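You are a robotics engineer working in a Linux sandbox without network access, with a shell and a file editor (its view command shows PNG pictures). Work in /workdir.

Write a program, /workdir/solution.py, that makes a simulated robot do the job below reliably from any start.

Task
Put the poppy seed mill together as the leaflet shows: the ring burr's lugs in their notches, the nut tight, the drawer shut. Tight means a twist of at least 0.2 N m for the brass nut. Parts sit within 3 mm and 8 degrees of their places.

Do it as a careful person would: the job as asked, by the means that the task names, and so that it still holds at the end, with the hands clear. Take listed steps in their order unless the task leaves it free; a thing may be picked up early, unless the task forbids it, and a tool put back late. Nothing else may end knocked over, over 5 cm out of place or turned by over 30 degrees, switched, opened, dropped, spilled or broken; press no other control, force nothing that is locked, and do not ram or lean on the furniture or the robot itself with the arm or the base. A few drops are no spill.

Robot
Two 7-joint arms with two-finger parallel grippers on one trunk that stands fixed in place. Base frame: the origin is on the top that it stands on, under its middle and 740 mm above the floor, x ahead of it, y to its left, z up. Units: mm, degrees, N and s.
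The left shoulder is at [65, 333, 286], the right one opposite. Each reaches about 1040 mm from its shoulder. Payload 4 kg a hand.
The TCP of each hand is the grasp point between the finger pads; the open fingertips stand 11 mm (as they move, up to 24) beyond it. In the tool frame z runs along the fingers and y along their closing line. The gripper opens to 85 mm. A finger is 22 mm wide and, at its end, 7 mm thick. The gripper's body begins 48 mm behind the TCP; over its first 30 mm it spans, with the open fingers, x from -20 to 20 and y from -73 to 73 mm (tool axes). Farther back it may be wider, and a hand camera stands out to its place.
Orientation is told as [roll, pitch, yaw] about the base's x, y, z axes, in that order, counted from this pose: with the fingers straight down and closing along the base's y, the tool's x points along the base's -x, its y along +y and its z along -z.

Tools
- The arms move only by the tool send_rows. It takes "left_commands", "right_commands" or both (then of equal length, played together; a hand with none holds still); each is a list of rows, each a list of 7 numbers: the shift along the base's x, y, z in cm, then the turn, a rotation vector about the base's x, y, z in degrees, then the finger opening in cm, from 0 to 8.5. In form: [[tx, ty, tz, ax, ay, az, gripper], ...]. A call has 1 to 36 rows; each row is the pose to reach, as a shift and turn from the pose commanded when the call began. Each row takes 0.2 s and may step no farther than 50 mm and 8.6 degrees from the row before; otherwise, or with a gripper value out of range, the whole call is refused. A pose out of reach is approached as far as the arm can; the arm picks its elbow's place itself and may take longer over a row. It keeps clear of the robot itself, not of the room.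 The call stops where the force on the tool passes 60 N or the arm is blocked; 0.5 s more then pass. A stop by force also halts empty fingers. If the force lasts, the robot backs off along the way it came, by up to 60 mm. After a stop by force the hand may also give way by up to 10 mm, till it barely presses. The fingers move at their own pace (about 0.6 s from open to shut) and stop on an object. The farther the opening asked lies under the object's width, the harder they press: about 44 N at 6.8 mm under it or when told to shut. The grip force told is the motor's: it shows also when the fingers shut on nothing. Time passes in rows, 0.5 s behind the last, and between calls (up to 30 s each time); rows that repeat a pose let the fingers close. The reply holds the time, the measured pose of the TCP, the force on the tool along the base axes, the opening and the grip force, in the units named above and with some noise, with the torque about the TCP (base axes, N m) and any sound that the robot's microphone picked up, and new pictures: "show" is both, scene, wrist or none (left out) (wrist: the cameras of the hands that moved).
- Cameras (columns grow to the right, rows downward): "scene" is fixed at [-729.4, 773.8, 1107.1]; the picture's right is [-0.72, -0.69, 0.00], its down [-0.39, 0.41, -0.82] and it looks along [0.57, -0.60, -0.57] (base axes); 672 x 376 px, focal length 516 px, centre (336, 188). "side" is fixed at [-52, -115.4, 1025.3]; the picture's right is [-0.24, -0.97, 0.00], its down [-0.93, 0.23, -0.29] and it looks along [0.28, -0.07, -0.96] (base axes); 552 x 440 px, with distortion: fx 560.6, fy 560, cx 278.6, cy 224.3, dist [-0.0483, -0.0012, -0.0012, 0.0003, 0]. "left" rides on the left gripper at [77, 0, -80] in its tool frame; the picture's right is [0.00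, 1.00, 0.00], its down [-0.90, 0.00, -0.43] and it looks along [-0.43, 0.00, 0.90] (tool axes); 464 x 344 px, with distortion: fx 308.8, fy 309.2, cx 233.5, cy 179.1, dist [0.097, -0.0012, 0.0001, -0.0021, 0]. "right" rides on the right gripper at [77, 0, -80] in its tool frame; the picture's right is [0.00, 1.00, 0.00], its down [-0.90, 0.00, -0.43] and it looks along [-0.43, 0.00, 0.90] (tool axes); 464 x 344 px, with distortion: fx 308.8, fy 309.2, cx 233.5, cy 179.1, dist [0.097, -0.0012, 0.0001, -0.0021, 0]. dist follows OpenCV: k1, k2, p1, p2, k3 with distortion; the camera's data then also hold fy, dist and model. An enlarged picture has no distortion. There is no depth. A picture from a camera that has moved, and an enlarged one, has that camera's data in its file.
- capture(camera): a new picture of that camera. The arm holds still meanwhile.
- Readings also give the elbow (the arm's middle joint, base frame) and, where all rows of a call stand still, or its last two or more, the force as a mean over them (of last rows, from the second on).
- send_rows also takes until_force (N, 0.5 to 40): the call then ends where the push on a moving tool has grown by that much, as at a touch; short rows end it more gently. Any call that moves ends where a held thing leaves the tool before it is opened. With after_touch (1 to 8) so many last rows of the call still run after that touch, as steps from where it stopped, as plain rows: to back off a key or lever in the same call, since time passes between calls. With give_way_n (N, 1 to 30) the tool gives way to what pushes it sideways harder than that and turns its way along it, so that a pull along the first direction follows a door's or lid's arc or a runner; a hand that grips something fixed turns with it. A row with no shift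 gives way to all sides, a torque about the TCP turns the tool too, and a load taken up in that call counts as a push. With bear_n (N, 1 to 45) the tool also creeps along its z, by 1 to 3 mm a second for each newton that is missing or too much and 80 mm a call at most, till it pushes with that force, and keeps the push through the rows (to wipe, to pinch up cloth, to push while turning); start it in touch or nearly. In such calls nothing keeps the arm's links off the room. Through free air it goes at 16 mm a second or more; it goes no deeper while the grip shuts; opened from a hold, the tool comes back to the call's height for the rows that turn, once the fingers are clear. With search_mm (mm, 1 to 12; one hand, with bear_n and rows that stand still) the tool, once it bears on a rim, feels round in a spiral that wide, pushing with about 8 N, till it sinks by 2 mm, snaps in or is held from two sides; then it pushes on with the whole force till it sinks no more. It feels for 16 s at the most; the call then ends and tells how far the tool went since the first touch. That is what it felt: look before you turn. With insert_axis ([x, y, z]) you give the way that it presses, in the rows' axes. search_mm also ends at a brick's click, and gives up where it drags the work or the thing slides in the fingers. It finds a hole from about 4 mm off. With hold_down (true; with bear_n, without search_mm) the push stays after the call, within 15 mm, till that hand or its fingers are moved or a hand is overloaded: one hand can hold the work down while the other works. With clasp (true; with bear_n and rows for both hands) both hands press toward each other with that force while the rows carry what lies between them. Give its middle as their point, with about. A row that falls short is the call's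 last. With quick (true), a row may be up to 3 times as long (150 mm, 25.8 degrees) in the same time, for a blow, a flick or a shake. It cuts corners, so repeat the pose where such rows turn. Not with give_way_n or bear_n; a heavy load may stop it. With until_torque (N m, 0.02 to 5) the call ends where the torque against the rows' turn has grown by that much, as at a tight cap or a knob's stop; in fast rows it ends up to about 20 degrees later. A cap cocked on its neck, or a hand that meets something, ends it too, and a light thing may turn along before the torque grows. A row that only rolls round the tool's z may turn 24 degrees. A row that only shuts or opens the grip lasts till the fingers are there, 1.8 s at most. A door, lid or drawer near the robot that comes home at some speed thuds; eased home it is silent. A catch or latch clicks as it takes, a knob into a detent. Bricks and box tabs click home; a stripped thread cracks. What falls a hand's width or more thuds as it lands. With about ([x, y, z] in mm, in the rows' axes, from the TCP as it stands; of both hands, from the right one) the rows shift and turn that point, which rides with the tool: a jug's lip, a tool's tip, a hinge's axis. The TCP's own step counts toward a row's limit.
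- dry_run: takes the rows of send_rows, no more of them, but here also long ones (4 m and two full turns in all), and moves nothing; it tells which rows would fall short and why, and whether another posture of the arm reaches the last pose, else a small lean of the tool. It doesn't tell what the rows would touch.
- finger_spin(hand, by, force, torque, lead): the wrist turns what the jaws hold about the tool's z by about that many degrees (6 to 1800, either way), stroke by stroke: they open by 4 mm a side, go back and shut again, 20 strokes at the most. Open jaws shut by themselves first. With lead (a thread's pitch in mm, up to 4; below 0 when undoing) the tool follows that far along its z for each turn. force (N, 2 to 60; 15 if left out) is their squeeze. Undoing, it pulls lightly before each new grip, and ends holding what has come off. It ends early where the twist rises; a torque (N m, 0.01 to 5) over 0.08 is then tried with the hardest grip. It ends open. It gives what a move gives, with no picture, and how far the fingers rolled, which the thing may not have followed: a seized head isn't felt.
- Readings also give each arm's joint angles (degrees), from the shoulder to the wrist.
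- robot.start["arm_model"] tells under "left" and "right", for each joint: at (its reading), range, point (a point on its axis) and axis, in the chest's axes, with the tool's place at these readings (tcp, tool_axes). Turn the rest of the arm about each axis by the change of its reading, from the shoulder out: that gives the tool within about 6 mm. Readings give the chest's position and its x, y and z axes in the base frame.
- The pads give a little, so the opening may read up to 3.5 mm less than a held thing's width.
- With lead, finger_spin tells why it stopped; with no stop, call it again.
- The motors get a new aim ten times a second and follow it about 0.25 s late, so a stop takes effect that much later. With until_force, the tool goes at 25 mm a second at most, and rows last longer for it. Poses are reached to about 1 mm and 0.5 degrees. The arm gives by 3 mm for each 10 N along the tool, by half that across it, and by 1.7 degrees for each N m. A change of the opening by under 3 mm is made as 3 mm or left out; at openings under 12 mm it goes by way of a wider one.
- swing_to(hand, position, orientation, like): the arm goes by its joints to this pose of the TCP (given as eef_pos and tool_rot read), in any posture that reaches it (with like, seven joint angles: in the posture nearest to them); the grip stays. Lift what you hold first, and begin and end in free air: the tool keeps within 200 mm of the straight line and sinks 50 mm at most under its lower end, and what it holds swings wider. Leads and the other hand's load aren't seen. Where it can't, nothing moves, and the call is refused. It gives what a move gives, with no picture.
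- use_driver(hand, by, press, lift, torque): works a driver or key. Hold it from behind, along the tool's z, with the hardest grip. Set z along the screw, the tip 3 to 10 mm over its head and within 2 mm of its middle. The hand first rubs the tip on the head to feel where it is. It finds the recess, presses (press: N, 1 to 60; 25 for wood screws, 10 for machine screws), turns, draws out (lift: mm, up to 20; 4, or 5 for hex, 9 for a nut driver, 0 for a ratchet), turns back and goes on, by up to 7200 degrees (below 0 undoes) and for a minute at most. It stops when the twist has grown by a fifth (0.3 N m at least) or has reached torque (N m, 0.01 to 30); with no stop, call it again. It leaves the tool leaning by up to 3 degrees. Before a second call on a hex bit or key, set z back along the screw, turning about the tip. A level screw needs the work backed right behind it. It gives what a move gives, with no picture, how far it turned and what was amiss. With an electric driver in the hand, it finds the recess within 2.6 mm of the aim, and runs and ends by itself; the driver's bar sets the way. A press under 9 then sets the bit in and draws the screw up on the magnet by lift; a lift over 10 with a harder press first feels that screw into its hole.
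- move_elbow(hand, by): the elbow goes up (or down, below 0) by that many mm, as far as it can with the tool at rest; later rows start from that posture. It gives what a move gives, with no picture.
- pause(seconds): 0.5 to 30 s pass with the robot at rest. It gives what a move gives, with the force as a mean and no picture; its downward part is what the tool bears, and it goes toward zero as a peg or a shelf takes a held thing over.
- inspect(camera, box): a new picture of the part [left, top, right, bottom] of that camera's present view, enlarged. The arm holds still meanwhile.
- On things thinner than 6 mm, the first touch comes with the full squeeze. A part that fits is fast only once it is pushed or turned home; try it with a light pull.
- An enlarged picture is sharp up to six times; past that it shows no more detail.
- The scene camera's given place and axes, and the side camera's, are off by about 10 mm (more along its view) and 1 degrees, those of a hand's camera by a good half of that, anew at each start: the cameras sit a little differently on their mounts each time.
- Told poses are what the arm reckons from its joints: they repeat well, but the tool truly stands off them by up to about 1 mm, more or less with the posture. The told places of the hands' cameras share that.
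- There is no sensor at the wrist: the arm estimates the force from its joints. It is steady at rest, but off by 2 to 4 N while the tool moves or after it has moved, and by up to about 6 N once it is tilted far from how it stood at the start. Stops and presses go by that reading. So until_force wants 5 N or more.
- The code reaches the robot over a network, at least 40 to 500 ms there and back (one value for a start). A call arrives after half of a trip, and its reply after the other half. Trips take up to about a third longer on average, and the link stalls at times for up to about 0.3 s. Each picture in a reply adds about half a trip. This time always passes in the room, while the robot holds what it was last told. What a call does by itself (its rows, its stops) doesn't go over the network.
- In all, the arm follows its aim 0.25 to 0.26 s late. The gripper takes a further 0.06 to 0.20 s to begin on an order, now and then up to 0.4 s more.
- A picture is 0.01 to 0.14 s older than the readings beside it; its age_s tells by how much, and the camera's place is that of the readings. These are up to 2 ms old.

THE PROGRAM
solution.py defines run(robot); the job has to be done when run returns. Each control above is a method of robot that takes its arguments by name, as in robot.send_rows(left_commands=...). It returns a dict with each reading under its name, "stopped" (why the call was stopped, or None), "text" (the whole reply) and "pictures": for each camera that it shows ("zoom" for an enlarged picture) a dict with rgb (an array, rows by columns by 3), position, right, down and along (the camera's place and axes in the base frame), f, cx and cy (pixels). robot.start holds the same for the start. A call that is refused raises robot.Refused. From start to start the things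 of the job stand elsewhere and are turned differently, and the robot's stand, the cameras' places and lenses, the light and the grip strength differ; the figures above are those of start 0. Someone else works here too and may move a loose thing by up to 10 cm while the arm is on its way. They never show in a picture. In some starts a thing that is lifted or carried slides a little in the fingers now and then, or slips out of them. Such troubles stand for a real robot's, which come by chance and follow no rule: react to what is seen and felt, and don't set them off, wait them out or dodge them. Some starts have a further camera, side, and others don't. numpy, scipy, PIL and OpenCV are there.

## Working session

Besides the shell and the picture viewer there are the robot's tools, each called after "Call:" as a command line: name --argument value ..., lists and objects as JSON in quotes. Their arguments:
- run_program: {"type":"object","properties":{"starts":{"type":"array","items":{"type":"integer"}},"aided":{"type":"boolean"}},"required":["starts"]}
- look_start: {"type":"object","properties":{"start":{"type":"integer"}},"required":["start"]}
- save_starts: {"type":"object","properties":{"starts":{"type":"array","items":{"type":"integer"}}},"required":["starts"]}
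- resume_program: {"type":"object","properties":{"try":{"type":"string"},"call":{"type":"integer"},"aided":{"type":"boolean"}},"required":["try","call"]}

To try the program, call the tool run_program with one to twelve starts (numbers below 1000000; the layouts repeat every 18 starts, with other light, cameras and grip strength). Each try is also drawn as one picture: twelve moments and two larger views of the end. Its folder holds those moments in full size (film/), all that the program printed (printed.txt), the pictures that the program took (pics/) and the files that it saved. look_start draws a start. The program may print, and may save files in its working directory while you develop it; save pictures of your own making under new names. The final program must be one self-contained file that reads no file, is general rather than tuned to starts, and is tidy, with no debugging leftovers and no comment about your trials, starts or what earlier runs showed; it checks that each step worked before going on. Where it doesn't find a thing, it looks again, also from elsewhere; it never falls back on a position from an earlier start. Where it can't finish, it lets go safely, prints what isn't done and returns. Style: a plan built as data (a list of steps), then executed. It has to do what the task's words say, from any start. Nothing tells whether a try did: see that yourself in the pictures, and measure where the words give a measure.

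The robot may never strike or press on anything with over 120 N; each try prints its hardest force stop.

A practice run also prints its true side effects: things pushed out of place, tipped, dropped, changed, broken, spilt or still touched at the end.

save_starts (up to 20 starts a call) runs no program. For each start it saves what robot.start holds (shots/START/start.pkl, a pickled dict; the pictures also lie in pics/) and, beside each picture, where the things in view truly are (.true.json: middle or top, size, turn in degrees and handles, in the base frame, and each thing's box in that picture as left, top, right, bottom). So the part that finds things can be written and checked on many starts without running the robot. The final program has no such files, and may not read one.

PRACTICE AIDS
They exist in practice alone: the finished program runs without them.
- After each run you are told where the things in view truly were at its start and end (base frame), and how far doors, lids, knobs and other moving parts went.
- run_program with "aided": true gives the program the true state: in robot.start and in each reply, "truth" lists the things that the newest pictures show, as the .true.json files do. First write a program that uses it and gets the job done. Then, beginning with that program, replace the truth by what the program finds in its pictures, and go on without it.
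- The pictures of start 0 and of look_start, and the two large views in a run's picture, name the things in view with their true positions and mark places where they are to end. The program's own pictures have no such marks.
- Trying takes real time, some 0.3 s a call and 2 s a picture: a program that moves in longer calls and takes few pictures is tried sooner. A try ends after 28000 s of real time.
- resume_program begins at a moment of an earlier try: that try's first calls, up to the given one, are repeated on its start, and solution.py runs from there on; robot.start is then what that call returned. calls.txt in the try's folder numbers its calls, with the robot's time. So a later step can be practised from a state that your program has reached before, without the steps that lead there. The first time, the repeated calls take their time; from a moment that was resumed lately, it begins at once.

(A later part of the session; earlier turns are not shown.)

```bash
cd /workdir && ./build.sh && wc -l solution.py src/*.py && cat b.sh build.sh && ls
```

```text
  1917 solution.py
   152 src/a_geometry.py
   172 src/b_shapes.py
   420 src/c_vision.py
   169 src/d_arm.py
    91 src/e_world.py
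   305 src/f_planner.py
   210 src/g_job.py
   326 src/h_work.py
    72 src/i_plan.py
  3834 total
#!/bin/bash
# build dev.py (offline) and a traced solution.py; optional args: run-folder step-index for resuming
cd /workdir; ./build.sh dev_util.py && cp solution.py dev.py && ./build.sh dev_util.py trace.py $EXTRA
if [ -n "$1" ]; then echo "RESUME = ('$1', $2)" >> solution.py; python3 -c "
import pickle,dev; print('resume call', pickle.load(open('runs/$1/state%02d.pkl'%$2,'rb'))['call'])"; fi
python3 -c "import solution"
#!/bin/bash
# usage: build.sh [devtail.py]   -> core.py (for offline import) and solution.py
cd /workdir; cat src/*.py > core.py; cp core.py solution.py; for f in "$@"; do cat $f >> solution.py; done
b.sh
base0.py
base1.py
build.sh
core.py
dev.py
dev_util.py
e1.py
e2.py
e3.py
ed.py
ev.py
fit2.py
fitdev.py
fits.py
geo.py
kin.py
lg.sh
m1.py
m10.py
m11.py
m2.py
m3.py
m4.py
m5.py
m6.py
m7.py
m8.py
m9.py
mont.py
o1.txt
o2.txt
offline.py
p1.py
p2.py
p3.py
p4.py
p5.py
pics
runs
shots
show.py
solution.py
src
src_028
src_030
src_034
src_041
src_045
start0
sub.py
t1.py
t10.py
t11.py
t12.py
t13.py
t14.py
t15.py
t16.py
t17.py
t18.py
t19.py
t2.py
t20.py
t21.py
t22.py
t23.py
t24.py
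t25.py
t26.py
t27.py
t28.py
t29.py
t3.py
t30.py
t31.py
t32.py
t33.py
t34.py
t35.py
t36.py
t37.py
t4.py
t5.py
t6.py
t7.py
t8.py
t9.py
trace.py
v
x1.py
x2.py
x3.py
x4.py
x5.py
```

```bash
cd /workdir && cat src/e_world.py src/f_planner.py
```

```text
# ------------------------------------------------------------------------------- obstacles

def hand_spheres(opening):
    """The hand as spheres (x, y, z, radius) in the tool frame."""
    tip, gap = fingertips(opening), opening / 2
    pads = [(x, gap + 3.5, tip - 3.5, 3.5) for x in (-8.5, -3, 3, 8.5)]
    pads += [(x, gap + r, tip - back, r) for back, r in ((11, 5), (21, 6), (31, 7)) for x in (r - 12, 12 - r)]
    links = [(x, y, z, r) for x in (-7, 7) for y, z, r in (
        (gap + 16, tip - 50, 13), (gap / 2 + 33, tip / 2 - 62, 13), (min(gap + 35, 58), -76, 15))]
    links += [(0, 24, -68, 20), (0, 24, -92, 20), (78, 12, -94, 21), (55, 28, -149, 24)]
    middle = [(0, 0, -67, 20), (0, 0, -120, 39), (0, 0, -160, 42), (0, 0, -210, 47), (0, 0, -260, 47),
              (-44, 0, -98, 21), (48, 0, -105, 16), (55, 0, -149, 24)]
    flip = [1, -1, 1, 1]
    return np.vstack([pads, np.multiply(pads, flip), links, np.multiply(links, flip), middle])


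TRANSIT = 240.0
PARKING = {"left": (300, 570, 400), "right": (230, -625, 400)}
TRUNK = [(shift(), [rod(50, 0, 45), rod(30, 0, 105), box((-110, 75), (-27, 27), (0, 105))]),
         (shift(-6, 0, 105) @ turn("y", -13), [rod(24, 0, 700)])]
UPPER_ARMS = {"left": (shift(60, 330), [rod(52, 0, 760)]), "right": (shift(60, -330), [rod(52, 0, 760)])}
EASEL = [Solid([(-0.82, 0, 0.57), UP, (-1, 0, 0), (0, 1, 0), (0, -1, 0)], [4, 270, 4, 250, 250])]


def clearance(bodies, poses, spheres):
    """The least gap between spheres that ride on each pose and the bodies."""
    return (distance_to(bodies, carry(poses, spheres[:, :3])) - spheres[:, 3]).min(-1)


def bottom(poses, spheres):
    """The height of the lowest of the spheres that ride on each pose."""
    return (carry(poses, spheres[:, :3])[..., 2] - spheres[:, 3]).min(-1)


def postures(arm, poses):
    """Joint angles for tool poses, and the play left to the joints' ends and to the robot's body."""
    joints, margin = arm.chain.inverse(poses)
    links = arm.chain.forward(joints)[1][:, 2:6]
    links = np.hstack([links, (links[:, 1:] + links[:, :-1]) / 2])
    body = TRUNK + [upper_arm for side, upper_arm in UPPER_ARMS.items() if side != arm.side]
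    return joints, np.minimum(margin, (distance_to(body, links).min(1) - 64) / 1.2)


def raised(poses):
    """The poses lifted to the transit height, where they lie below it."""
    return moved(poses, np.maximum(TRANSIT - poses[..., 2, 3:], 0) * UP)


@dataclass
class Bench:
    """What is known to stand on the table. The easel and fitted parts are in the mill's frame."""
    mill: np.ndarray = None
    easel: np.ndarray = field(default_factory=lambda: shift(78))
    loose: dict = field(default_factory=dict)
    fitted: dict = field(default_factory=dict)
    work_area: np.ndarray = None    # the hull of where the job's things stood: a, b, c of its sides

    def with_loose(self, shape, pose):
        return replace(self, loose={**self.loose, shape: pose})

    def with_fitted(self, parts):
        fitted = self.fitted | {part.shape: part.seat for part in parts}
        return replace(self, fitted=fitted,
                       loose={shape: pose for shape, pose in self.loose.items() if shape not in fitted})

    def mark_work_area(self):
        rims = [carry(pose, circle(0.8 * shape.size, 0, 12, *shape.middle[:2])[:, :3])
                for shape, pose in {MILL: self.mill, **self.loose}.items()]
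        self.work_area = ConvexHull(np.vstack(rims)[:, :2]).equations

    def beyond_work_area(self, points):
        """How far points lie outside the work area, where other things may stand."""
        return (points[..., :2] @ self.work_area[:, :2].T + self.work_area[:, 2]).max(-1)

    def straying(self, poses, spheres):
        """How far spheres that ride on each pose reach out over the table where it is not known."""
        points = carry(poses, spheres[:, :3])
        return (np.minimum(self.beyond_work_area(points), 100 - points[..., 2]) + spheres[:, 3]).max(-1)

    def things(self, but=None):
        placed = {} if self.mill is None else {MILL: self.mill}
        placed |= self.loose | {shape: self.mill @ seat for shape, seat in self.fitted.items()}
        return [(pose, shape.solids) for shape, pose in placed.items() if shape is not but]

    def obstacles(self, arm, but=None):
        parked = [(shift(x, y, z), [rod(110, -30, 500)]) for side, (x, y, z) in PARKING.items()
                  if side != arm.side]
        behind = [] if self.mill is None else [(self.mill @ self.easel, EASEL)]
        return [*self.things(but), *TRUNK, *UPPER_ARMS.values(), *parked, *behind]


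# ---------------------------------------------------------------------------- choosing a grasp

HOVER = 75.0
TILTS = (0, 12, -12, 25, -25, 35, -35)
RIGHTED = 48.0                      # a round part that is let go at this lean falls on its underside
AWKWARD = 7.0                       # above this cost a part is first moved to a handier place


@dataclass(eq=False)
class Grip:
    tool: np.ndarray                # the tool's pose in the part's frame
    width: float
    cost: float
    play: float = 15.0              # how far the part may turn as the pads shut; flat sides do not

    @property
    def opening(self):
        return min(self.width + 12, WIDE_OPEN)


def pinches(width, low, yaws=(0,), x=0.0, cost=0.0, tilts=TILTS):
    """Grips from above, across a part, with the fingertips `low` over its underside."""
    return [Grip(shift(x) @ turn("z", yaw)
                 @ shift(-np.clip(tilt / 4, -5, 5), 0, low + 11 * abs(np.sin(np.radians(tilt))))
                 @ turn("y", tilt) @ FINGERS_DOWN @ shift(z=-fingertips(width)), width, cost + (tilt / 15) ** 2)
            for yaw in yaws for tilt in tilts]


def round_pinches(width, low):
    """Grips on a small round part; where room is short, it may lie off the middle of the pads."""
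    return pinches(width, low) + [grip for x in (-4, 4)
                                  for grip in pinches(width, low, x=x, cost=1.5, tilts=(0, 6, -6, 12, -12))]


def crank_pinches():
    """Grips on the crank's flat arm; on its round hub, it can swing down under its own weight."""
    on_arm = pinches(12, 1.5, (0,), 24, tilts=TILTS[:5]) + pinches(12, 1.5, (180,), 24, 0.5, TILTS[:5])
    on_hub = pinches(22, 2, (0, 180), cost=5) + pinches(22, 2, (-30, 30, 150, 210), cost=6.5)
    return [replace(grip, play=0) for grip in on_arm] + on_hub


def fallen_crank_pinches():
    """Slanting grips on the knob, which suit the crank lying and standing; and grips on its arm."""
    on_knob = [Grip(shift(CRANK_ARM, 0, 27) @ turn("x", side * slant) @ turn("z", yaw) @ FINGERS_DOWN
                    @ shift(z=2.5 - fingertips(22.5)), 22.5, (slant - 42) ** 2 / 200)
               for side in (-1, 1) for yaw in (90, 270) for slant in (22, 32, 42, 52, 60)]
    on_arm = [Grip(shift(35, 0, 6) @ turn("x", roll) @ turn("z", yaw) @ turn("y", tilt) @ FINGERS_DOWN
                   @ shift(z=5 - abs(tilt) / 6 - fingertips(width)), width, (tilt / 15) ** 2, play=0)
              for roll, width in ((-90, 7), (90, 7), (180, 12)) for yaw in (0, 180) for tilt in TILTS[:5]]
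    return on_knob + on_arm


def crank_stances():
    """The crank upright, and rolled so far from upside down that it falls on its side."""
    return [shift(), *[shift(z=16.2) @ turn("y", -12.2) @ turn("x", roll) for roll in (-135, 135)]]


def wheel_stances(radius):
    """A round part leaning on its rim, from where it falls on its underside."""
    return [shift(z=radius * np.sin(np.radians(RIGHTED))) @ turn("y", RIGHTED)]


def wheel_pinches(shape, width, z, thickness):
    """Grips on a round part that lies on its side: across its rim at z, and on its flat faces."""
    half_way = (lean(shape.rests[0]) + RIGHTED) / 2
    on_rim = [Grip(shift(z=z) @ turn("y", slant - half_way) @ turn("z", yaw) @ FINGERS_DOWN
                   @ shift(z=4 - fingertips(width)), width, (slant / 15) ** 2)
              for yaw in (0, 180) for slant in (0, 10, -10, -20)]
    on_faces = [Grip(shift(z=thickness / 2) @ turn("z", spin) @ turn("y", -90) @ turn("z", yaw) @ FINGERS_DOWN
                     @ shift(aside, 0, -2 - fingertips(thickness)), thickness, 2 + abs(aside) / 4)
                for spin in (0, 7.5) for yaw in (90, 270) for aside in (0, 9, -9)]
    return on_rim + on_faces


def wall_pinches(tilts):
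    """Grips on the funnel's sloping wall."""
    return [Grip(shift(45.75, 0, 40) @ turn("y", 29) @ turn("z", yaw) @ turn("y", tilt) @ FINGERS_DOWN
                 @ shift(z=20 - abs(tilt) / 6 - fingertips(4)), 4.0, abs(tilt) / 12)
            for yaw in (90, 270) for tilt in tilts]


def plate_pinches():
    """Grips on the top of the drawer's front plate, just clear of its knob and its side walls."""
    return [Grip(shift(-4, 0, KNOB_Z) @ turn("x", tilt) @ shift(y=tilt / 10) @ turn("z", yaw) @ FINGERS_DOWN
                 @ shift(z=-10.5 - fingertips(8)), 8.0, 2 + (tilt / 25) ** 2)
            for yaw in (90, 270) for tilt in TILTS]


def knob_touches():
    """Tool poses in the drawer's frame at which the tip of the shut fingers touches its knob."""
    return np.array([shift(KNOB_END, 0, KNOB_Z + 2.5) @ turn("x", roll) @ turn("y", -tilt) @ shift(-11)
                     @ turn("z", yaw) @ FINGERS_DOWN @ shift(z=-fingertips(0))
                     for roll in (0, 15, -15, 30, -30) for tilt in (12, 18, 24) for yaw in (0, 180)])


def knob_sag(back):
    """How far the knob hangs low, at the most, with the drawer wedged in the play of its opening."""
    return min(4.5 * (back + 24) / max(DRAWER_LENGTH + 4 - back, 1), 15)


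@dataclass(eq=False)
class Part:
    """A part and how it goes into the mill; distances count back from its seat along `way`."""
    shape: Shape
    seat: np.ndarray                # its pose in the mill's frame
    grips: list
    entry: float                    # where it is still well clear of the mill
    mouth: float                    # just before its close fit begins
    release: float                  # where the fingers let go of it
    rest: float                     # where, at the farthest, it then has to stand
    trials: list                    # the offsets (x, y, z, turn) from its seat to try in turn
    landmark: tuple                 # the point of it to look at once it is fitted
    focus: tuple                    # the point of the mill to look at while it goes in
    way: tuple = (0, 0, -1)
    askew: tuple = ()               # how it may hang or be cocked, as poses off its way in
    beneath: "Part" = None          # a light part under it, which a mishap may knock off its seat
    side_grips: tuple = ()          # the grips for it when it has fallen over
    stances: tuple = (shift(),)     # the poses on the table in which it is then let go


@dataclass(eq=False)
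class Transfer:
    """A way to take a part to a goal."""
    cost: float
    arm: Arm
    grip: Grip
    source: np.ndarray
    spin: np.ndarray
    goal: np.ndarray


def path_costs(bench, arm, shape, paths, opening, wanted_gap):
    """How ill each path of tool poses (n, k, 4, 4) suits the arm, and the wrist's roll on it.

    The cost is infinite if the path cannot be taken. Its last four poses span the arm's postures.
    """
    spheres = hand_spheres(opening)
    gap = clearance(bench.obstacles(arm, shape), paths, spheres).min(1)
    margin, roll = np.full(len(paths), -1.0), np.zeros(len(paths))
    clear = np.flatnonzero((gap > 1.5) & (bottom(paths, spheres).min(1) > 0.5))
    if len(clear):
        joints, margins = postures(arm, paths[clear, -4:].reshape(-1, 4, 4))
        margin[clear], roll[clear] = margins.reshape(-1, 4).min(1), joints[::4, 6]
    cost = (6 * np.maximum(1 - gap / wanted_gap, 0) ** 2 + np.maximum(25 - margin, 0) ** 2 / 100
            + 3 * np.maximum(4 - margin, 0) + np.maximum(bench.straying(paths, spheres).max(1) - 25, 0) / 10)
    return np.where(margin > 1.5, cost, np.inf), roll


def pick_paths(tools):
    """In along the fingers from the hover, and straight up with the part."""
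    hover = tools @ shift(z=-HOVER)
    return np.stack([*[tools @ shift(z=-back) for back in (20, 45)],
                     *[moved(tools, up * UP) for up in (30, 60, 100)],
                     tools, hover, raised(hover), raised(tools)], 1)


def place_paths(tools, way, near, far):
    """In along the way from `far` to `near`, and out along the fingers and up."""
    line = [moved(tools, -way * back) for back in np.linspace(near, far, 6)]
    out = line[0] @ shift(z=-35)
    return np.stack([*line[1:-1], out, moved(out, 40 * UP),
                     line[0], raised(out), line[-1], raised(line[-1])], 1)


def best_transfer(bench, arms, shape, grips, goals, way, near, far, shunned=()):
    """The cheapest way for one of the arms to take a part to one of the goal poses.

    Shunned are the tool poses of grasps that did not work.
    """
    pose, spins, best = bench.loose[shape], shape.spins, None
    for arm in arms:
        for grip in sorted(grips, key=lambda grip: grip.cost):
            cost = grip.cost + (0 if arm is arms[0] else 0.5)
            if best and cost >= best.cost:
                break
            picks = pose @ spins @ grip.tool
            taking, roll_from = path_costs(bench, arm, shape, pick_paths(picks), grip.opening, 14)
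            if np.isinf(taking).all():
                continue
            for failed in shunned:
                apart = np.linalg.norm((picks - failed)[:, :3] / [0.7, 0.7, 0.7, 12], axis=(1, 2))
                taking += 2 * np.exp(-apart ** 2)
            leaving, roll_to = path_costs(bench, arm, shape, place_paths(goals @ grip.tool, way, near, far),
                                          grip.width + 9, 4)
            costs = cost + taking[:, None] + leaving + np.abs(roll_from[:, None] - roll_to) / 300
            spin, goal = np.unravel_index(costs.argmin(), costs.shape)
            if costs.min() < (best.cost if best else np.inf):
                best = Transfer(costs.min(), arm, grip, pose, spins[spin], goals[goal])
    return best


def plan_fitting(bench, arms, part, shunned=()):
    return best_transfer(bench, arms, part.shape, part.grips, bench.mill @ part.seat @ part.shape.spins,
                         bench.mill[:3, :3] @ part.way, part.release, part.entry, shunned)


def plan_pushing(bench, arms, part):
    """The arm and the tool's last pose for pushing the drawer shut; None if there is no room."""
    tools = bench.mill @ part.seat @ knob_touches()
    paths = place_paths(tools, bench.mill[:3, :3] @ part.way, 0, part.entry)
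    costs = np.array([path_costs(bench, arm, part.shape, paths, 0, 14)[0] + (arm is not arms[0]) / 2
                      for arm in arms]) + np.abs(tools[:, :3, 1] @ UP) * 3
    arm, tool = np.unravel_index(costs.argmin(), costs.shape)
    return (arms[arm], invert(bench.mill) @ tools[tool]) if np.isfinite(costs.min()) else None


def free_spots(bench, arms, shape):
    """Places between the things on the table, the roomiest and handiest first."""
    grid = np.stack(np.meshgrid(np.arange(100, 600, 15.0), np.arange(-700, 700, 15.0), [20.0]), -1)
    grid = grid.reshape(-1, 3)
    grid = grid[bench.beyond_work_area(grid) < -shape.size]
    room = distance_to(bench.obstacles(arms[0], shape), grid) - shape.size
    reach = np.array([np.linalg.norm(grid[:, :2] - arm.chain.points[0][:2], axis=1) for arm in arms])
    merit = np.minimum(room, 70) - np.maximum(np.abs(reach - 450) - 150, 0).sum(0) / 3
    spots = []
    for index in np.argsort(-merit):
        if room[index] > min(15, room.max() / 2) and all(np.linalg.norm(grid[index] - spot) > 70 for spot in spots):
            spots.append(grid[index])
    return [shift(x, y) for x, y, _ in spots[:4]]


def standing_places(bench, arms, shape):
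    """Upright poses on all free spots, turned every way."""
    return np.array([spot @ turn("z", yaw) @ shift(-shape.middle[0])
                     for spot in free_spots(bench, arms, shape) for yaw in range(0, 360, 30)])


def plan_righting(bench, arms, part, shunned=()):
    places, fallen = standing_places(bench, arms, part.shape), bench.loose[part.shape]
    goals = np.concatenate([places @ stance for stance in part.stances if lean(stance) < lean(fallen)])
    return best_transfer(bench, arms, part.shape, part.side_grips, goals, -UP, 0, 45, shunned)


def plan_setting_down(bench, arms, shape, grips, onward, shunned=()):
    """A way to move a part, as it lies, to where its onward move is easy; the cost is that of both."""
    pose, best = bench.loose[shape], None
    lying = moved(pose, -shape.centre(pose) * [1, 1, 0])
    for spot in free_spots(bench, arms, shape):
        for yaw in np.arange(0, 360 if lean(pose) > TIPPED else shape.period or 1, 45):
            goal = spot @ turn("z", yaw) @ lying
            second = onward(goal)
            first = second and best_transfer(bench, arms, shape, grips, goal @ shape.spins, -UP, 0, 45, shunned)
            if first and first.cost + second.cost < (best.cost if best else np.inf):
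                best = replace(first, cost=first.cost + second.cost)
        if best and best.cost < AWKWARD:
            break
    return best


# ------------------------------------------------------------------------------ carrying a part

LOW = 54.0                          # a load goes this high, clear of loose parts even if they were moved
LEEWAY = 18.0                       # the room that the hand and its load keep on their way
ROW_SHIFT, ROW_CLIMB, ROW_TURN = 20.0, 28.0, 6.2
BULGES = [(0, 0), (0, 35), (0, -35), (0, 70), (0, -70), (-70, 0), (-50, 50), (-50, -50)]


def draped(poses, bodies, spheres, leeways):
    """Rows of poses, lifted no more than it takes to keep off the bodies; None if that is too high."""
    poses, rows = poses.copy(), np.arange(len(poses))
    lifts, checked = np.zeros(len(poses)), np.zeros(len(poses))
    while poses[:, 2, 3].max() < TRANSIT + 40:
        poses[:, 2, 3] = (poses[:, 2, 3] + lifts - ROW_CLIMB * np.abs(rows[:, None] - rows)).max(1)
        new, checked = poses[:, 2, 3] > checked, poses[:, 2, 3].copy()
        short = leeways[new] - clearance(bodies, poses[new], spheres)
        lifts[new] = np.where(short > 0, short + 4, 0)
        if not lifts.any():
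            return poses
    return None


def plan_route(bench, arm, goal, load):
    """Rows of tool poses that take a load to the goal or above it; None if there is no such way.

    A part that slips out should not fall far, nor on another, so the way is low and goes round them.
    """
    bodies, spheres = bench.obstacles(arm), np.vstack([hand_spheres(arm.width), load])
    start, end = arm.pose[:3, 3], arm.chain.inverse(goal[None])[0][0]
    line = (goal[:3, 3] - start) * [1, 1, 0]
    turns = Rotation.from_matrix(arm.chain.forward(np.linspace(arm.joints, end, 20))[0][:, :3, :3])
    turning = np.degrees((turns[1:] * turns[:-1].inv()).magnitude().max()) * (len(turns) - 1)
    first_gap, last_gap = clearance(bodies, np.array([arm.pose, goal]), spheres) - 2
    best_cost, best = np.inf, None
    for bulge in BULGES @ np.array([unit(line), np.cross(UP, unit(line))]):
        speed = max(np.linalg.norm(line + np.pi * side * bulge) for side in (-1, 1))
        rows = np.arange(int(max(speed / ROW_SHIFT, turning / ROW_TURN)) + 2)
        share = rows / rows[-1]
        poses = arm.chain.forward(np.linspace(arm.joints, end, len(rows)))[0]
        poses[:, :3, 3] = start * [1, 1, 0] + np.outer(share, line) + np.outer(np.sin(np.pi * share), bulge)
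        poses[:, 2, 3] = np.minimum(LOW - bottom(poses, spheres), start[2] + ROW_CLIMB / 2 * rows)
        poses[[0, -1], 2, 3] = start[2], goal[2, 3]
        poses = draped(poses, bodies, spheres,
                       np.minimum(np.minimum(first_gap + 4 * rows, last_gap + 4 * rows[::-1]), LEEWAY))
        if poses is None:
            continue
        over = distance_to(bench.things(), carry(poses, load[:, :3]) * [1, 1, 0] + 6 * UP).min(1) < 12
        cost = (poses[:, 2, 3] / 60 + 2 * over + np.maximum(bench.straying(poses, spheres) - 25, 0) / 10).sum()
        if cost < best_cost:
            joints, margins = postures(arm, poses)
            if margins.min() > 4 and np.abs(np.diff([arm.joints, *joints], axis=0)).max() < 45:
                rise = np.arange(poses[0, 2, 3] - start[2], 0, -ROW_CLIMB)[::-1]
                best_cost, best = cost, np.array([*[moved(arm.pose, up * UP) for up in rise], *poses[1:]])
    return best
```

```bash
cd /workdir && cat src/g_job.py src/d_arm.py
```

```text
# ------------------------------------------------------------------------ looking and travelling

PARTS = [DRAWER, FUNNEL, RING, CRANK, CONE, NUT, WASHER]
SURE = 0.7                          # a score above which a sighting needs no second look
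TABLE_STATIONS = [(300, -150), (300, -420), (300, 130), (470, -150), (470, -420), (470, 130),
                  (170, -150), (300, -650), (300, 400), (30, -170), (30, 170)]
MILL_STATIONS = [(-110, 110), (-110, -110), (-260, -130), (-260, 130), (40, -130), (40, 130)]


def facing_robot(mill):
    return mill if mill[0, 0] > 0 else mill @ turn("z", 180)


def has_moved(shape, old, new):
    change = invert(old) @ new
    return (np.linalg.norm(shape.centre(new) - shape.centre(old)) > 9
            or abs(heading(change)) > 8 or lean(change) > TIPPED)


class Lookout:
    """The two arms and what their cameras have seen; one arm works while the other is parked."""

    def __init__(self, robot):
        self.robot, self.bench = robot, Bench()
        self.arms = {side: Arm(robot, side) for side in ("left", "right")}
        self.arm, self.mill_for = None, {}

    @property
    def ready_arms(self):
        """The arms with a calibrated camera (before that, both), the working one first."""
        arms = [arm for arm in self.arms.values() if arm.camera.calibrated] or self.arms.values()
        return sorted(arms, key=lambda arm: arm is not self.arm)

    def park(self, arm):
        self.arm = arm
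        self.travel(shift(*PARKING[arm.side]) @ turn("z", 180) @ FINGERS_DOWN)

    def use(self, arm):
        for other in self.arms.values():
            if other is not arm and self.arm in (other, None):
                self.park(other)
        self.arm, self.bench.mill = arm, self.mill_for.get(arm.side, self.bench.mill)

    def travel(self, goal, load=np.zeros((0, 4))):
        """Go to a pose in free air, over the top of everything; the load is given as spheres."""
        arm = self.arm
        if arm.pose[2, 3] < TRANSIT - 10:
            arm.reach(raised(arm.pose))
        (end,), (margin,) = arm.chain.inverse(raised(goal)[None])
        if margin < 0:
            raise Setback(f"the {arm.side} arm cannot reach that far")
        middle = (arm.joints + end) / 2
        spheres = np.vstack([hand_spheres(arm.width), load])
        bodies = self.bench.obstacles(arm) + [(shift(), [rod(2000, -10, 130)])]

        def room(via):
            path = np.vstack([np.linspace(arm.joints, via, 16), np.linspace(via, end, 16)])
            return min(clearance(bodies, arm.chain.forward(path[2:-2])[0], spheres).min(), 20)

        vias = [middle + [0, -back, 0, bend, 0, back - bend, 0]
                for back, bend in ((0, 0), (10, 0), (0, -15), (20, 0), (10, -20), (30, 10), (25, -20))]
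        via = max(vias, key=room)
        if via is not vias[0]:
            arm.swing(via)
        arm.swing(end)
        if goal[2, 3] < TRANSIT - 1:
            arm.reach(goal)

    def go_to_look(self, arm, poses):
        """Take the arm to the first of the poses that suits it; tells whether there was one."""
        poses = np.array(poses)
        gaps = clearance(self.bench.obstacles(arm), poses, hand_spheres(WIDE_OPEN))
        margins = np.minimum(postures(arm, poses)[1], postures(arm, raised(poses))[1])
        for pose in poses[(gaps > 20) & (margins > 10) & ((poses @ arm.camera.on_tool)[:, 2, 2] < -0.55)]:
            with suppress(self.robot.Refused):
                self.use(arm)
                self.travel(pose)
                if arm.opening < WIDE_OPEN - 3:
                    arm.grip(WIDE_OPEN)
                return True
        return False

    def overviews(self, stations, height=520):
        """Wide views straight down on the table, from those of the stations that an arm reaches."""
        for x, y in stations:
            for arm in self.ready_arms:
                if self.go_to_look(arm, [arm.eye_on(np.array([x, y, 0.0]), height, 25, bearing=bearing)
                                         for bearing in (0, 45, -45, 90, -90, 135, -135, 180)]):
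                    yield arm.look_round()
                    break

    def find_mill(self):
        best = None
        for view in self.overviews(TABLE_STATIONS):
            best = likeliest([best, detect(view, MILL)])
            if best and best[1] > 0.6:
                break
        if not best:
            raise Setback("the mill is not in sight")
        self.bench.mill = facing_robot(best[0])

    def calibrate(self, arm):
        """Look at the bare mill from all round, to learn where the camera and the mill truly are."""
        target, sightings = MILL.centre(self.bench.mill), []
        for spin, distance in ((-145, 220), (-75, 380), (0, 220), (75, 380), (145, 220)):
            if self.go_to_look(arm, [arm.eye_on(target, far, slant, share * spin)
                                     for share in (1, 0.7, 0.5) for far in (distance, 290)
                                     for slant in (18, 5, 30, 42, -10)]):
                view = arm.look(target, 105)
                found = detect(view, MILL)
                if found:
                    sightings.append((view, facing_robot(found[0])))
        if len(sightings) >= 4:
            mill, error = calibrate(sightings, self.bench.mill, 1.0 if self.mill_for else 10.0)
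            if error < 0.45:
                arm.camera.calibrated = True
                self.mill_for[arm.side] = self.bench.mill = mill

    def calibrate_cameras(self):
        for arm in sorted(self.arms.values(),
                          key=lambda arm: np.linalg.norm(arm.chain.points[0] - self.bench.mill[:3, 3])):
            self.calibrate(arm)
        if not self.mill_for:
            raise Setback("the views of the mill do not agree")

    def search(self, shapes, views, finders=(detect,), screens=()):
        """Look for parts on the table, but not behind the screens; gives the views that it took."""
        scores, taken = dict.fromkeys(shapes, 0.5), []
        for view in views:
            taken.append(view)
            for shape in [shape for shape in shapes if scores[shape] < SURE]:
                for find in finders:
                    found = find(view, shape, [*self.bench.things(shape), *TRUNK, *screens])
                    if found and found[1] > scores[shape]:
                        self.bench.loose[shape], scores[shape] = found
            if min(scores.values()) >= SURE:
                break
        return taken

    def stations_round_mill(self):
        spots = carry(self.bench.mill, np.c_[MILL_STATIONS, np.zeros(len(MILL_STATIONS))])
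        return [(max(x, 150), y) for x, y, _ in spots]

    def survey(self):
        views = self.search(PARTS, self.overviews(self.stations_round_mill()))
        self.bench.mark_work_area()
        foot = leaflet_foot(views, self.bench.mill)
        if foot is not None:
            self.bench.easel = foot

    def find_again(self, shape, lost_at):
        """Search for a part that may have fallen over, beginning where it was lost."""
        self.bench.loose.pop(shape, None)
        near = chain(self.overviews([lost_at], 330), self.overviews([lost_at, *self.stations_round_mill()]))
        for views in (near, self.overviews(TABLE_STATIONS)):
            self.search([shape], views, (detect, detect_tipped), [(self.bench.mill @ self.bench.easel, EASEL)])
            if shape in self.bench.loose:
                return
        raise DeadEnd(f"the {shape.name} is not in sight")

    def sight(self, shape):
        """Measure a loose part from close by, and make sure that nothing round it has been moved."""
        loose, expected = self.bench.loose, self.bench.loose[shape]
        centre = shape.centre(expected)
        wide, changed = self.arm.look(centre, 400), []
        for other, old in loose.items():
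            near = np.linalg.norm(other.centre(old) - centre) < 200 + other.size
            found = near and lean(old) < TIPPED and detect(wide, other, self.bench.things(other))
            if found and found[1] > SURE and has_moved(other, old, other.turned_like(found[0], old)):
                loose[other] = found[0]
                changed.append(other.name)
        if changed:
            raise Setback(f"the {' and the '.join(changed)} stood elsewhere")
        view, others = self.arm.look(centre, shape.size + 22), self.bench.things(shape)
        find, least = (detect, 0.5) if lean(expected) < TIPPED else (detect_tipped, 0.4)
        found = find(view, shape, others)
        if not found or found[1] < SURE:                # a glare can hide its colours, but not its edges
            pose, score = follow_push(view, shape, expected, centre, others)
            if score > 0.6 and not clashes(shape, pose, others):
                found = likeliest([found, (pose, score)])
        if not found or found[1] < least:
            del loose[shape]
            raise Setback(f"the {shape.name} is gone from its place")
        loose[shape] = shape.turned_like(found[0], expected)
        if has_moved(shape, expected, loose[shape]):
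            raise Setback(f"the {shape.name} stood elsewhere")
        return loose[shape]

    def sight_mill(self, view, in_front=()):
        """The mill's pose as this view has it, which takes out the arm's own error here."""
        mill = self.bench.mill
        found, score = refine(view, MILL, mill, [1.5, 1.5, 0.5, 0, 0, 0.3], (1.5, 1.0, 0.7, 0.5),
                              others=[*self.bench.things(MILL), *in_front])
        return found if score > 0.35 else mill

    def sight_on_mill(self, part):
        """How far back from its seat a part stands on the mill, and its pose; None if not there."""
        target = carry(self.bench.mill @ part.seat, np.array([part.landmark]))[0]
        for arm in self.ready_arms:
            if self.go_to_look(arm, [arm.eye_on(target, 240, slant, spin) for spin, slant in (
                    (140, 12), (-140, 12), (90, 25), (-90, 25), (120, 0), (-120, 0), (0, 50), (0, -5))]):
                break
        view = self.arm.look(target, 80)
        seat = self.sight_mill(view, [(self.bench.mill @ part.seat, part.shape.solids)]) @ part.seat
        poses = [seat @ askew @ frame(np.multiply(part.way, -back))
                 for askew in (shift(), *part.askew) for back in np.arange(-1, part.mouth, 1.5)]
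        pose, score = find_along(view, part.shape, poses, self.bench.things(part.shape))
        return (-(invert(seat) @ pose)[:3, 3] @ part.way, pose) if score > 0.5 else None


# -------------------------------------------------------------------------------------- arms

WIDE_OPEN = 85.0


def fingertips(opening):
    """How far the fingertips stand beyond the TCP; they swing on 57 mm links."""
    return 24.2 - 57.15 + np.sqrt(57.15 ** 2 - (opening / 2 - 6) ** 2)


def finger_solids(opening):
    tip, gap = fingertips(opening), opening / 2
    return [solid for side in (-1, 1) for solid in (
        box((-11.5, 11.5), (side * gap, side * (gap + 9)), (tip - 16, tip + 0.5)),
        box((-13, 13), (side * gap, side * (gap + 15)), (tip - 38, tip - 16)),
        box((-20, 20), (side * gap, side * (gap + 28)), (tip - 70, tip - 38)))]


class Chain:
    """An arm's kinematics, with its elbow kept up in the plane of shoulder and wrist."""
    FREE = [0, 1, 3, 4, 5, 6]

    def __init__(self, model, chest):
        self.rest, self.limits = np.array(model["at"]), np.array(model["range"])
        self.axes, self.points = unit(np.array(model["axis"])), np.array(model["point"]) + chest
        self.tool = frame(np.array(model["tcp"]) + chest, np.array(model["tool_axes"]).T)
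        self.roll_sense = np.sign(self.axes[6] @ self.tool[:3, 2])

    def forward(self, joints):
        """The tool's poses, and each joint's point and axis, for joint angles (n, 7)."""
        links, points, axes = np.tile(np.eye(4), (len(joints), 1, 1)), [], []
        for angle, point, axis in zip(np.radians(joints - self.rest).T, self.points, self.axes):
            points.append(links[:, :3, :3] @ point + links[:, :3, 3])
            axes.append(links[:, :3, :3] @ axis)
            links[:, :3, :3] = links[:, :3, :3] @ Rotation.from_rotvec(angle[:, None] * axis).as_matrix()
            links[:, :3, 3] = points[-1] - links[:, :3, :3] @ point
        return links @ self.tool, np.stack(points, 1), np.stack(axes, 1)

    def inverse(self, poses):
        """Joint angles for tool poses, and how far within their limits (below 0: out of reach)."""
        wrist = poses[:, :3, 3] - 310 * poses[:, :3, 2] - self.points[0]
        joints = np.tile([0, 25, 0, 90, 0, 65, 0.0], (len(poses), 1))
        joints[:, 0] = self.axes[0, 2] * np.degrees(np.arctan2(wrist[:, 1], wrist[:, 0]))
        twist = (invert(self.forward(joints)[0]) @ poses).transpose(1, 2, 0)
        joints[:, 6] = heading(twist) * self.roll_sense
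        for _ in range(14):
            tools, points, axes = self.forward(joints)
            turns = Rotation.from_matrix(poses[:, :3, :3] @ tools[:, :3, :3].transpose(0, 2, 1))
            error = np.hstack([(poses - tools)[:, :3, 3] / 300, turns.as_rotvec()])
            slopes = np.dstack([np.cross(axes, tools[:, None, :3, 3] - points) / 300, axes])[:, self.FREE]
            step = np.linalg.solve(slopes @ slopes.transpose(0, 2, 1) + 1e-3 * np.eye(6),
                                   slopes @ error[..., None])[..., 0]
            joints[:, self.FREE] += np.degrees(step / np.maximum(1, 2 * np.abs(step).max(1, keepdims=True)))
            joints[:, 3] = joints[:, 3].clip(5, 170)
        joints = (joints + 180) % 360 - 180
        margin = np.minimum(joints - self.limits[:, 0], self.limits[:, 1] - joints).min(1)
        return joints, np.where(np.linalg.norm(error, axis=1) < 3e-3, margin, -99)


class Arm:
    """One arm with its gripper and camera."""

    def __init__(self, robot, side):
        self.robot, self.side = robot, side
        self.chain = Chain(robot.start["arm_model"][side], np.array(robot.start["chest position"]))
        self.read(robot.start)
        self.opening, self.lens = min(self.width, WIDE_OPEN), robot.start["pictures"][side]
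        self.camera = Camera(invert(self.pose) @ picture_pose(self.lens))

    def read(self, reply):
        rotation = Rotation.from_euler("xyz", reply[f"{self.side}_tool_rot"], degrees=True)
        self.pose = frame(reply[f"{self.side}_eef_pos"], rotation.as_matrix()) @ FINGERS_DOWN
        self.joints = np.array(reply[f"{self.side}_joint angles"])
        self.force = np.array(reply[f"{self.side}_contact_force"])
        self.width = reply[f"{self.side}_grip_width"]
        return reply

    @property
    def pads(self):
        """The pose of the spot between the finger pads that holds a part."""
        return self.pose @ shift(z=fingertips(self.width) - 6)

    def check(self, stopped):
        if stopped:
            raise Setback(f"the {self.side} arm was stopped: {stopped}")

    def swing(self, joints):
        """Go to joint angles in free air, in legs short enough to need no detour."""
        poses = self.chain.forward(np.linspace(self.joints, joints, 13))[0]
        path = poses[:, :3, 3]
        chord = np.linspace(path[0], path[-1], 13)
        if np.linalg.norm(path - chord, axis=1).max() > 130 or path[:, 2].min() < chord[:, 2].min() - 30:
            self.swing((self.joints + joints) / 2)
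            return self.swing(joints)
        angles = Rotation.from_matrix((poses[-1] @ FINGERS_DOWN)[:3, :3]).as_euler("xyz", degrees=True)
        self.check(self.read(self.robot.swing_to(hand=self.side, position=path[-1].tolist(),
                                                 orientation=angles.tolist(), like=joints.tolist()))["stopped"])

    def send(self, steps, **options):
        """Run rows given as shifts in mm and turns; gives why they were stopped, if they were."""
        rows = [[*(step[:3] / 10).tolist(), *step[3:].tolist(), self.opening / 10]
                for step in np.asarray(steps, float)]
        return self.read(self.robot.send_rows(**{f"{self.side}_commands": rows}, **options))["stopped"]

    def move(self, offset, spin=(0, 0, 0), pace=25.0, **options):
        """Shift and turn the tool in a straight line, by at most `pace` mm a row."""
        count = int(max(min(np.linalg.norm(offset) / pace, 34), np.linalg.norm(spin) / 6)) + 1
        return self.send(np.outer(np.arange(1, count + 1) / count, np.r_[offset, spin]), **options)

    def go(self, pose, pace=25.0, **options):
        spin = Rotation.from_matrix(pose[:3, :3] @ self.pose[:3, :3].T).as_rotvec(degrees=True)
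        return self.move((pose - self.pose)[:3, 3], spin, pace, **options)

    def reach(self, pose):
        """Go to a pose in free air."""
        self.check(self.go(pose))

    def follow(self, route):
        """Pass in free air through poses that lie one row apart."""
        for poses in np.array_split(route, len(route) // 22 + 1):
            spins = Rotation.from_matrix(poses[:, :3, :3] @ self.pose[:3, :3].T).as_rotvec(degrees=True)
            self.check(self.send(np.c_[(poses - self.pose)[:, :3, 3], spins]))

    def settle(self, pose):
        """Go to a pose in free air, and take up what the arm falls short of it."""
        for _ in range(3):
            self.reach(pose)
            if np.abs(pose - self.pose)[:3, 3].max() < 0.25:
                return

    def grip(self, opening):
        self.opening = float(np.clip(opening, 0, WIDE_OPEN))
        self.send(np.zeros((2, 6)))

    def view(self, picture):
        return View(picture, self.camera, [(self.pose, finger_solids(self.width))])

    def enlarge(self, corners):
        return self.robot.inspect(camera=self.side, box=[float(c) for c in corners])["pictures"]["zoom"]

    def look(self, point, radius):
        """An enlarged view of what lies within a radius of a point."""
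        eye = self.pose @ self.camera.on_tool @ nudge(self.camera.error)
        x, y, z = carry(invert(eye), point[None])[0]
        size = np.array(self.lens["rgb"].shape[1::-1])
        half = size * np.clip(self.lens["f"] * radius / z / size[1], 1 / 12, 1 / 2)
        middle = np.array([self.lens["cx"], self.lens["cy"]]) + self.lens["f"] * np.array([x, y]) / z
        middle = np.clip(middle, half, size - half)
        return self.view(self.enlarge([*(middle - half), *(middle + half)]))

    def look_round(self):
        """The camera's whole view at twice its resolution."""
        size = np.array(self.lens["rgb"].shape[1::-1])
        tile = size // 2 + 6
        corners = [(size - tile) * [i, j] for j in (0, 1) for i in (0, 1)]
        return self.view(stitched([self.enlarge([*corner, *(corner + tile)]) for corner in corners]))

    def eye_on(self, point, distance, slant, spin=0.0, bearing=None):
        """The tool pose at which the camera looks at a point from a distance.

        The hand slants back from the bearing (its shoulder's to the point, if left out). With no
        spin about its own axis its camera is outermost, and looks straight down at a slant of 25.
        """
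        if bearing is None:
            bearing = np.degrees(np.arctan2(*(point - self.chain.points[0])[1::-1]))
        pose = turn("z", bearing) @ turn("y", -slant) @ turn("z", 180 + spin) @ FINGERS_DOWN
        return moved(pose, point - carry(pose @ self.camera.on_tool, distance * UP[None])[0])
```

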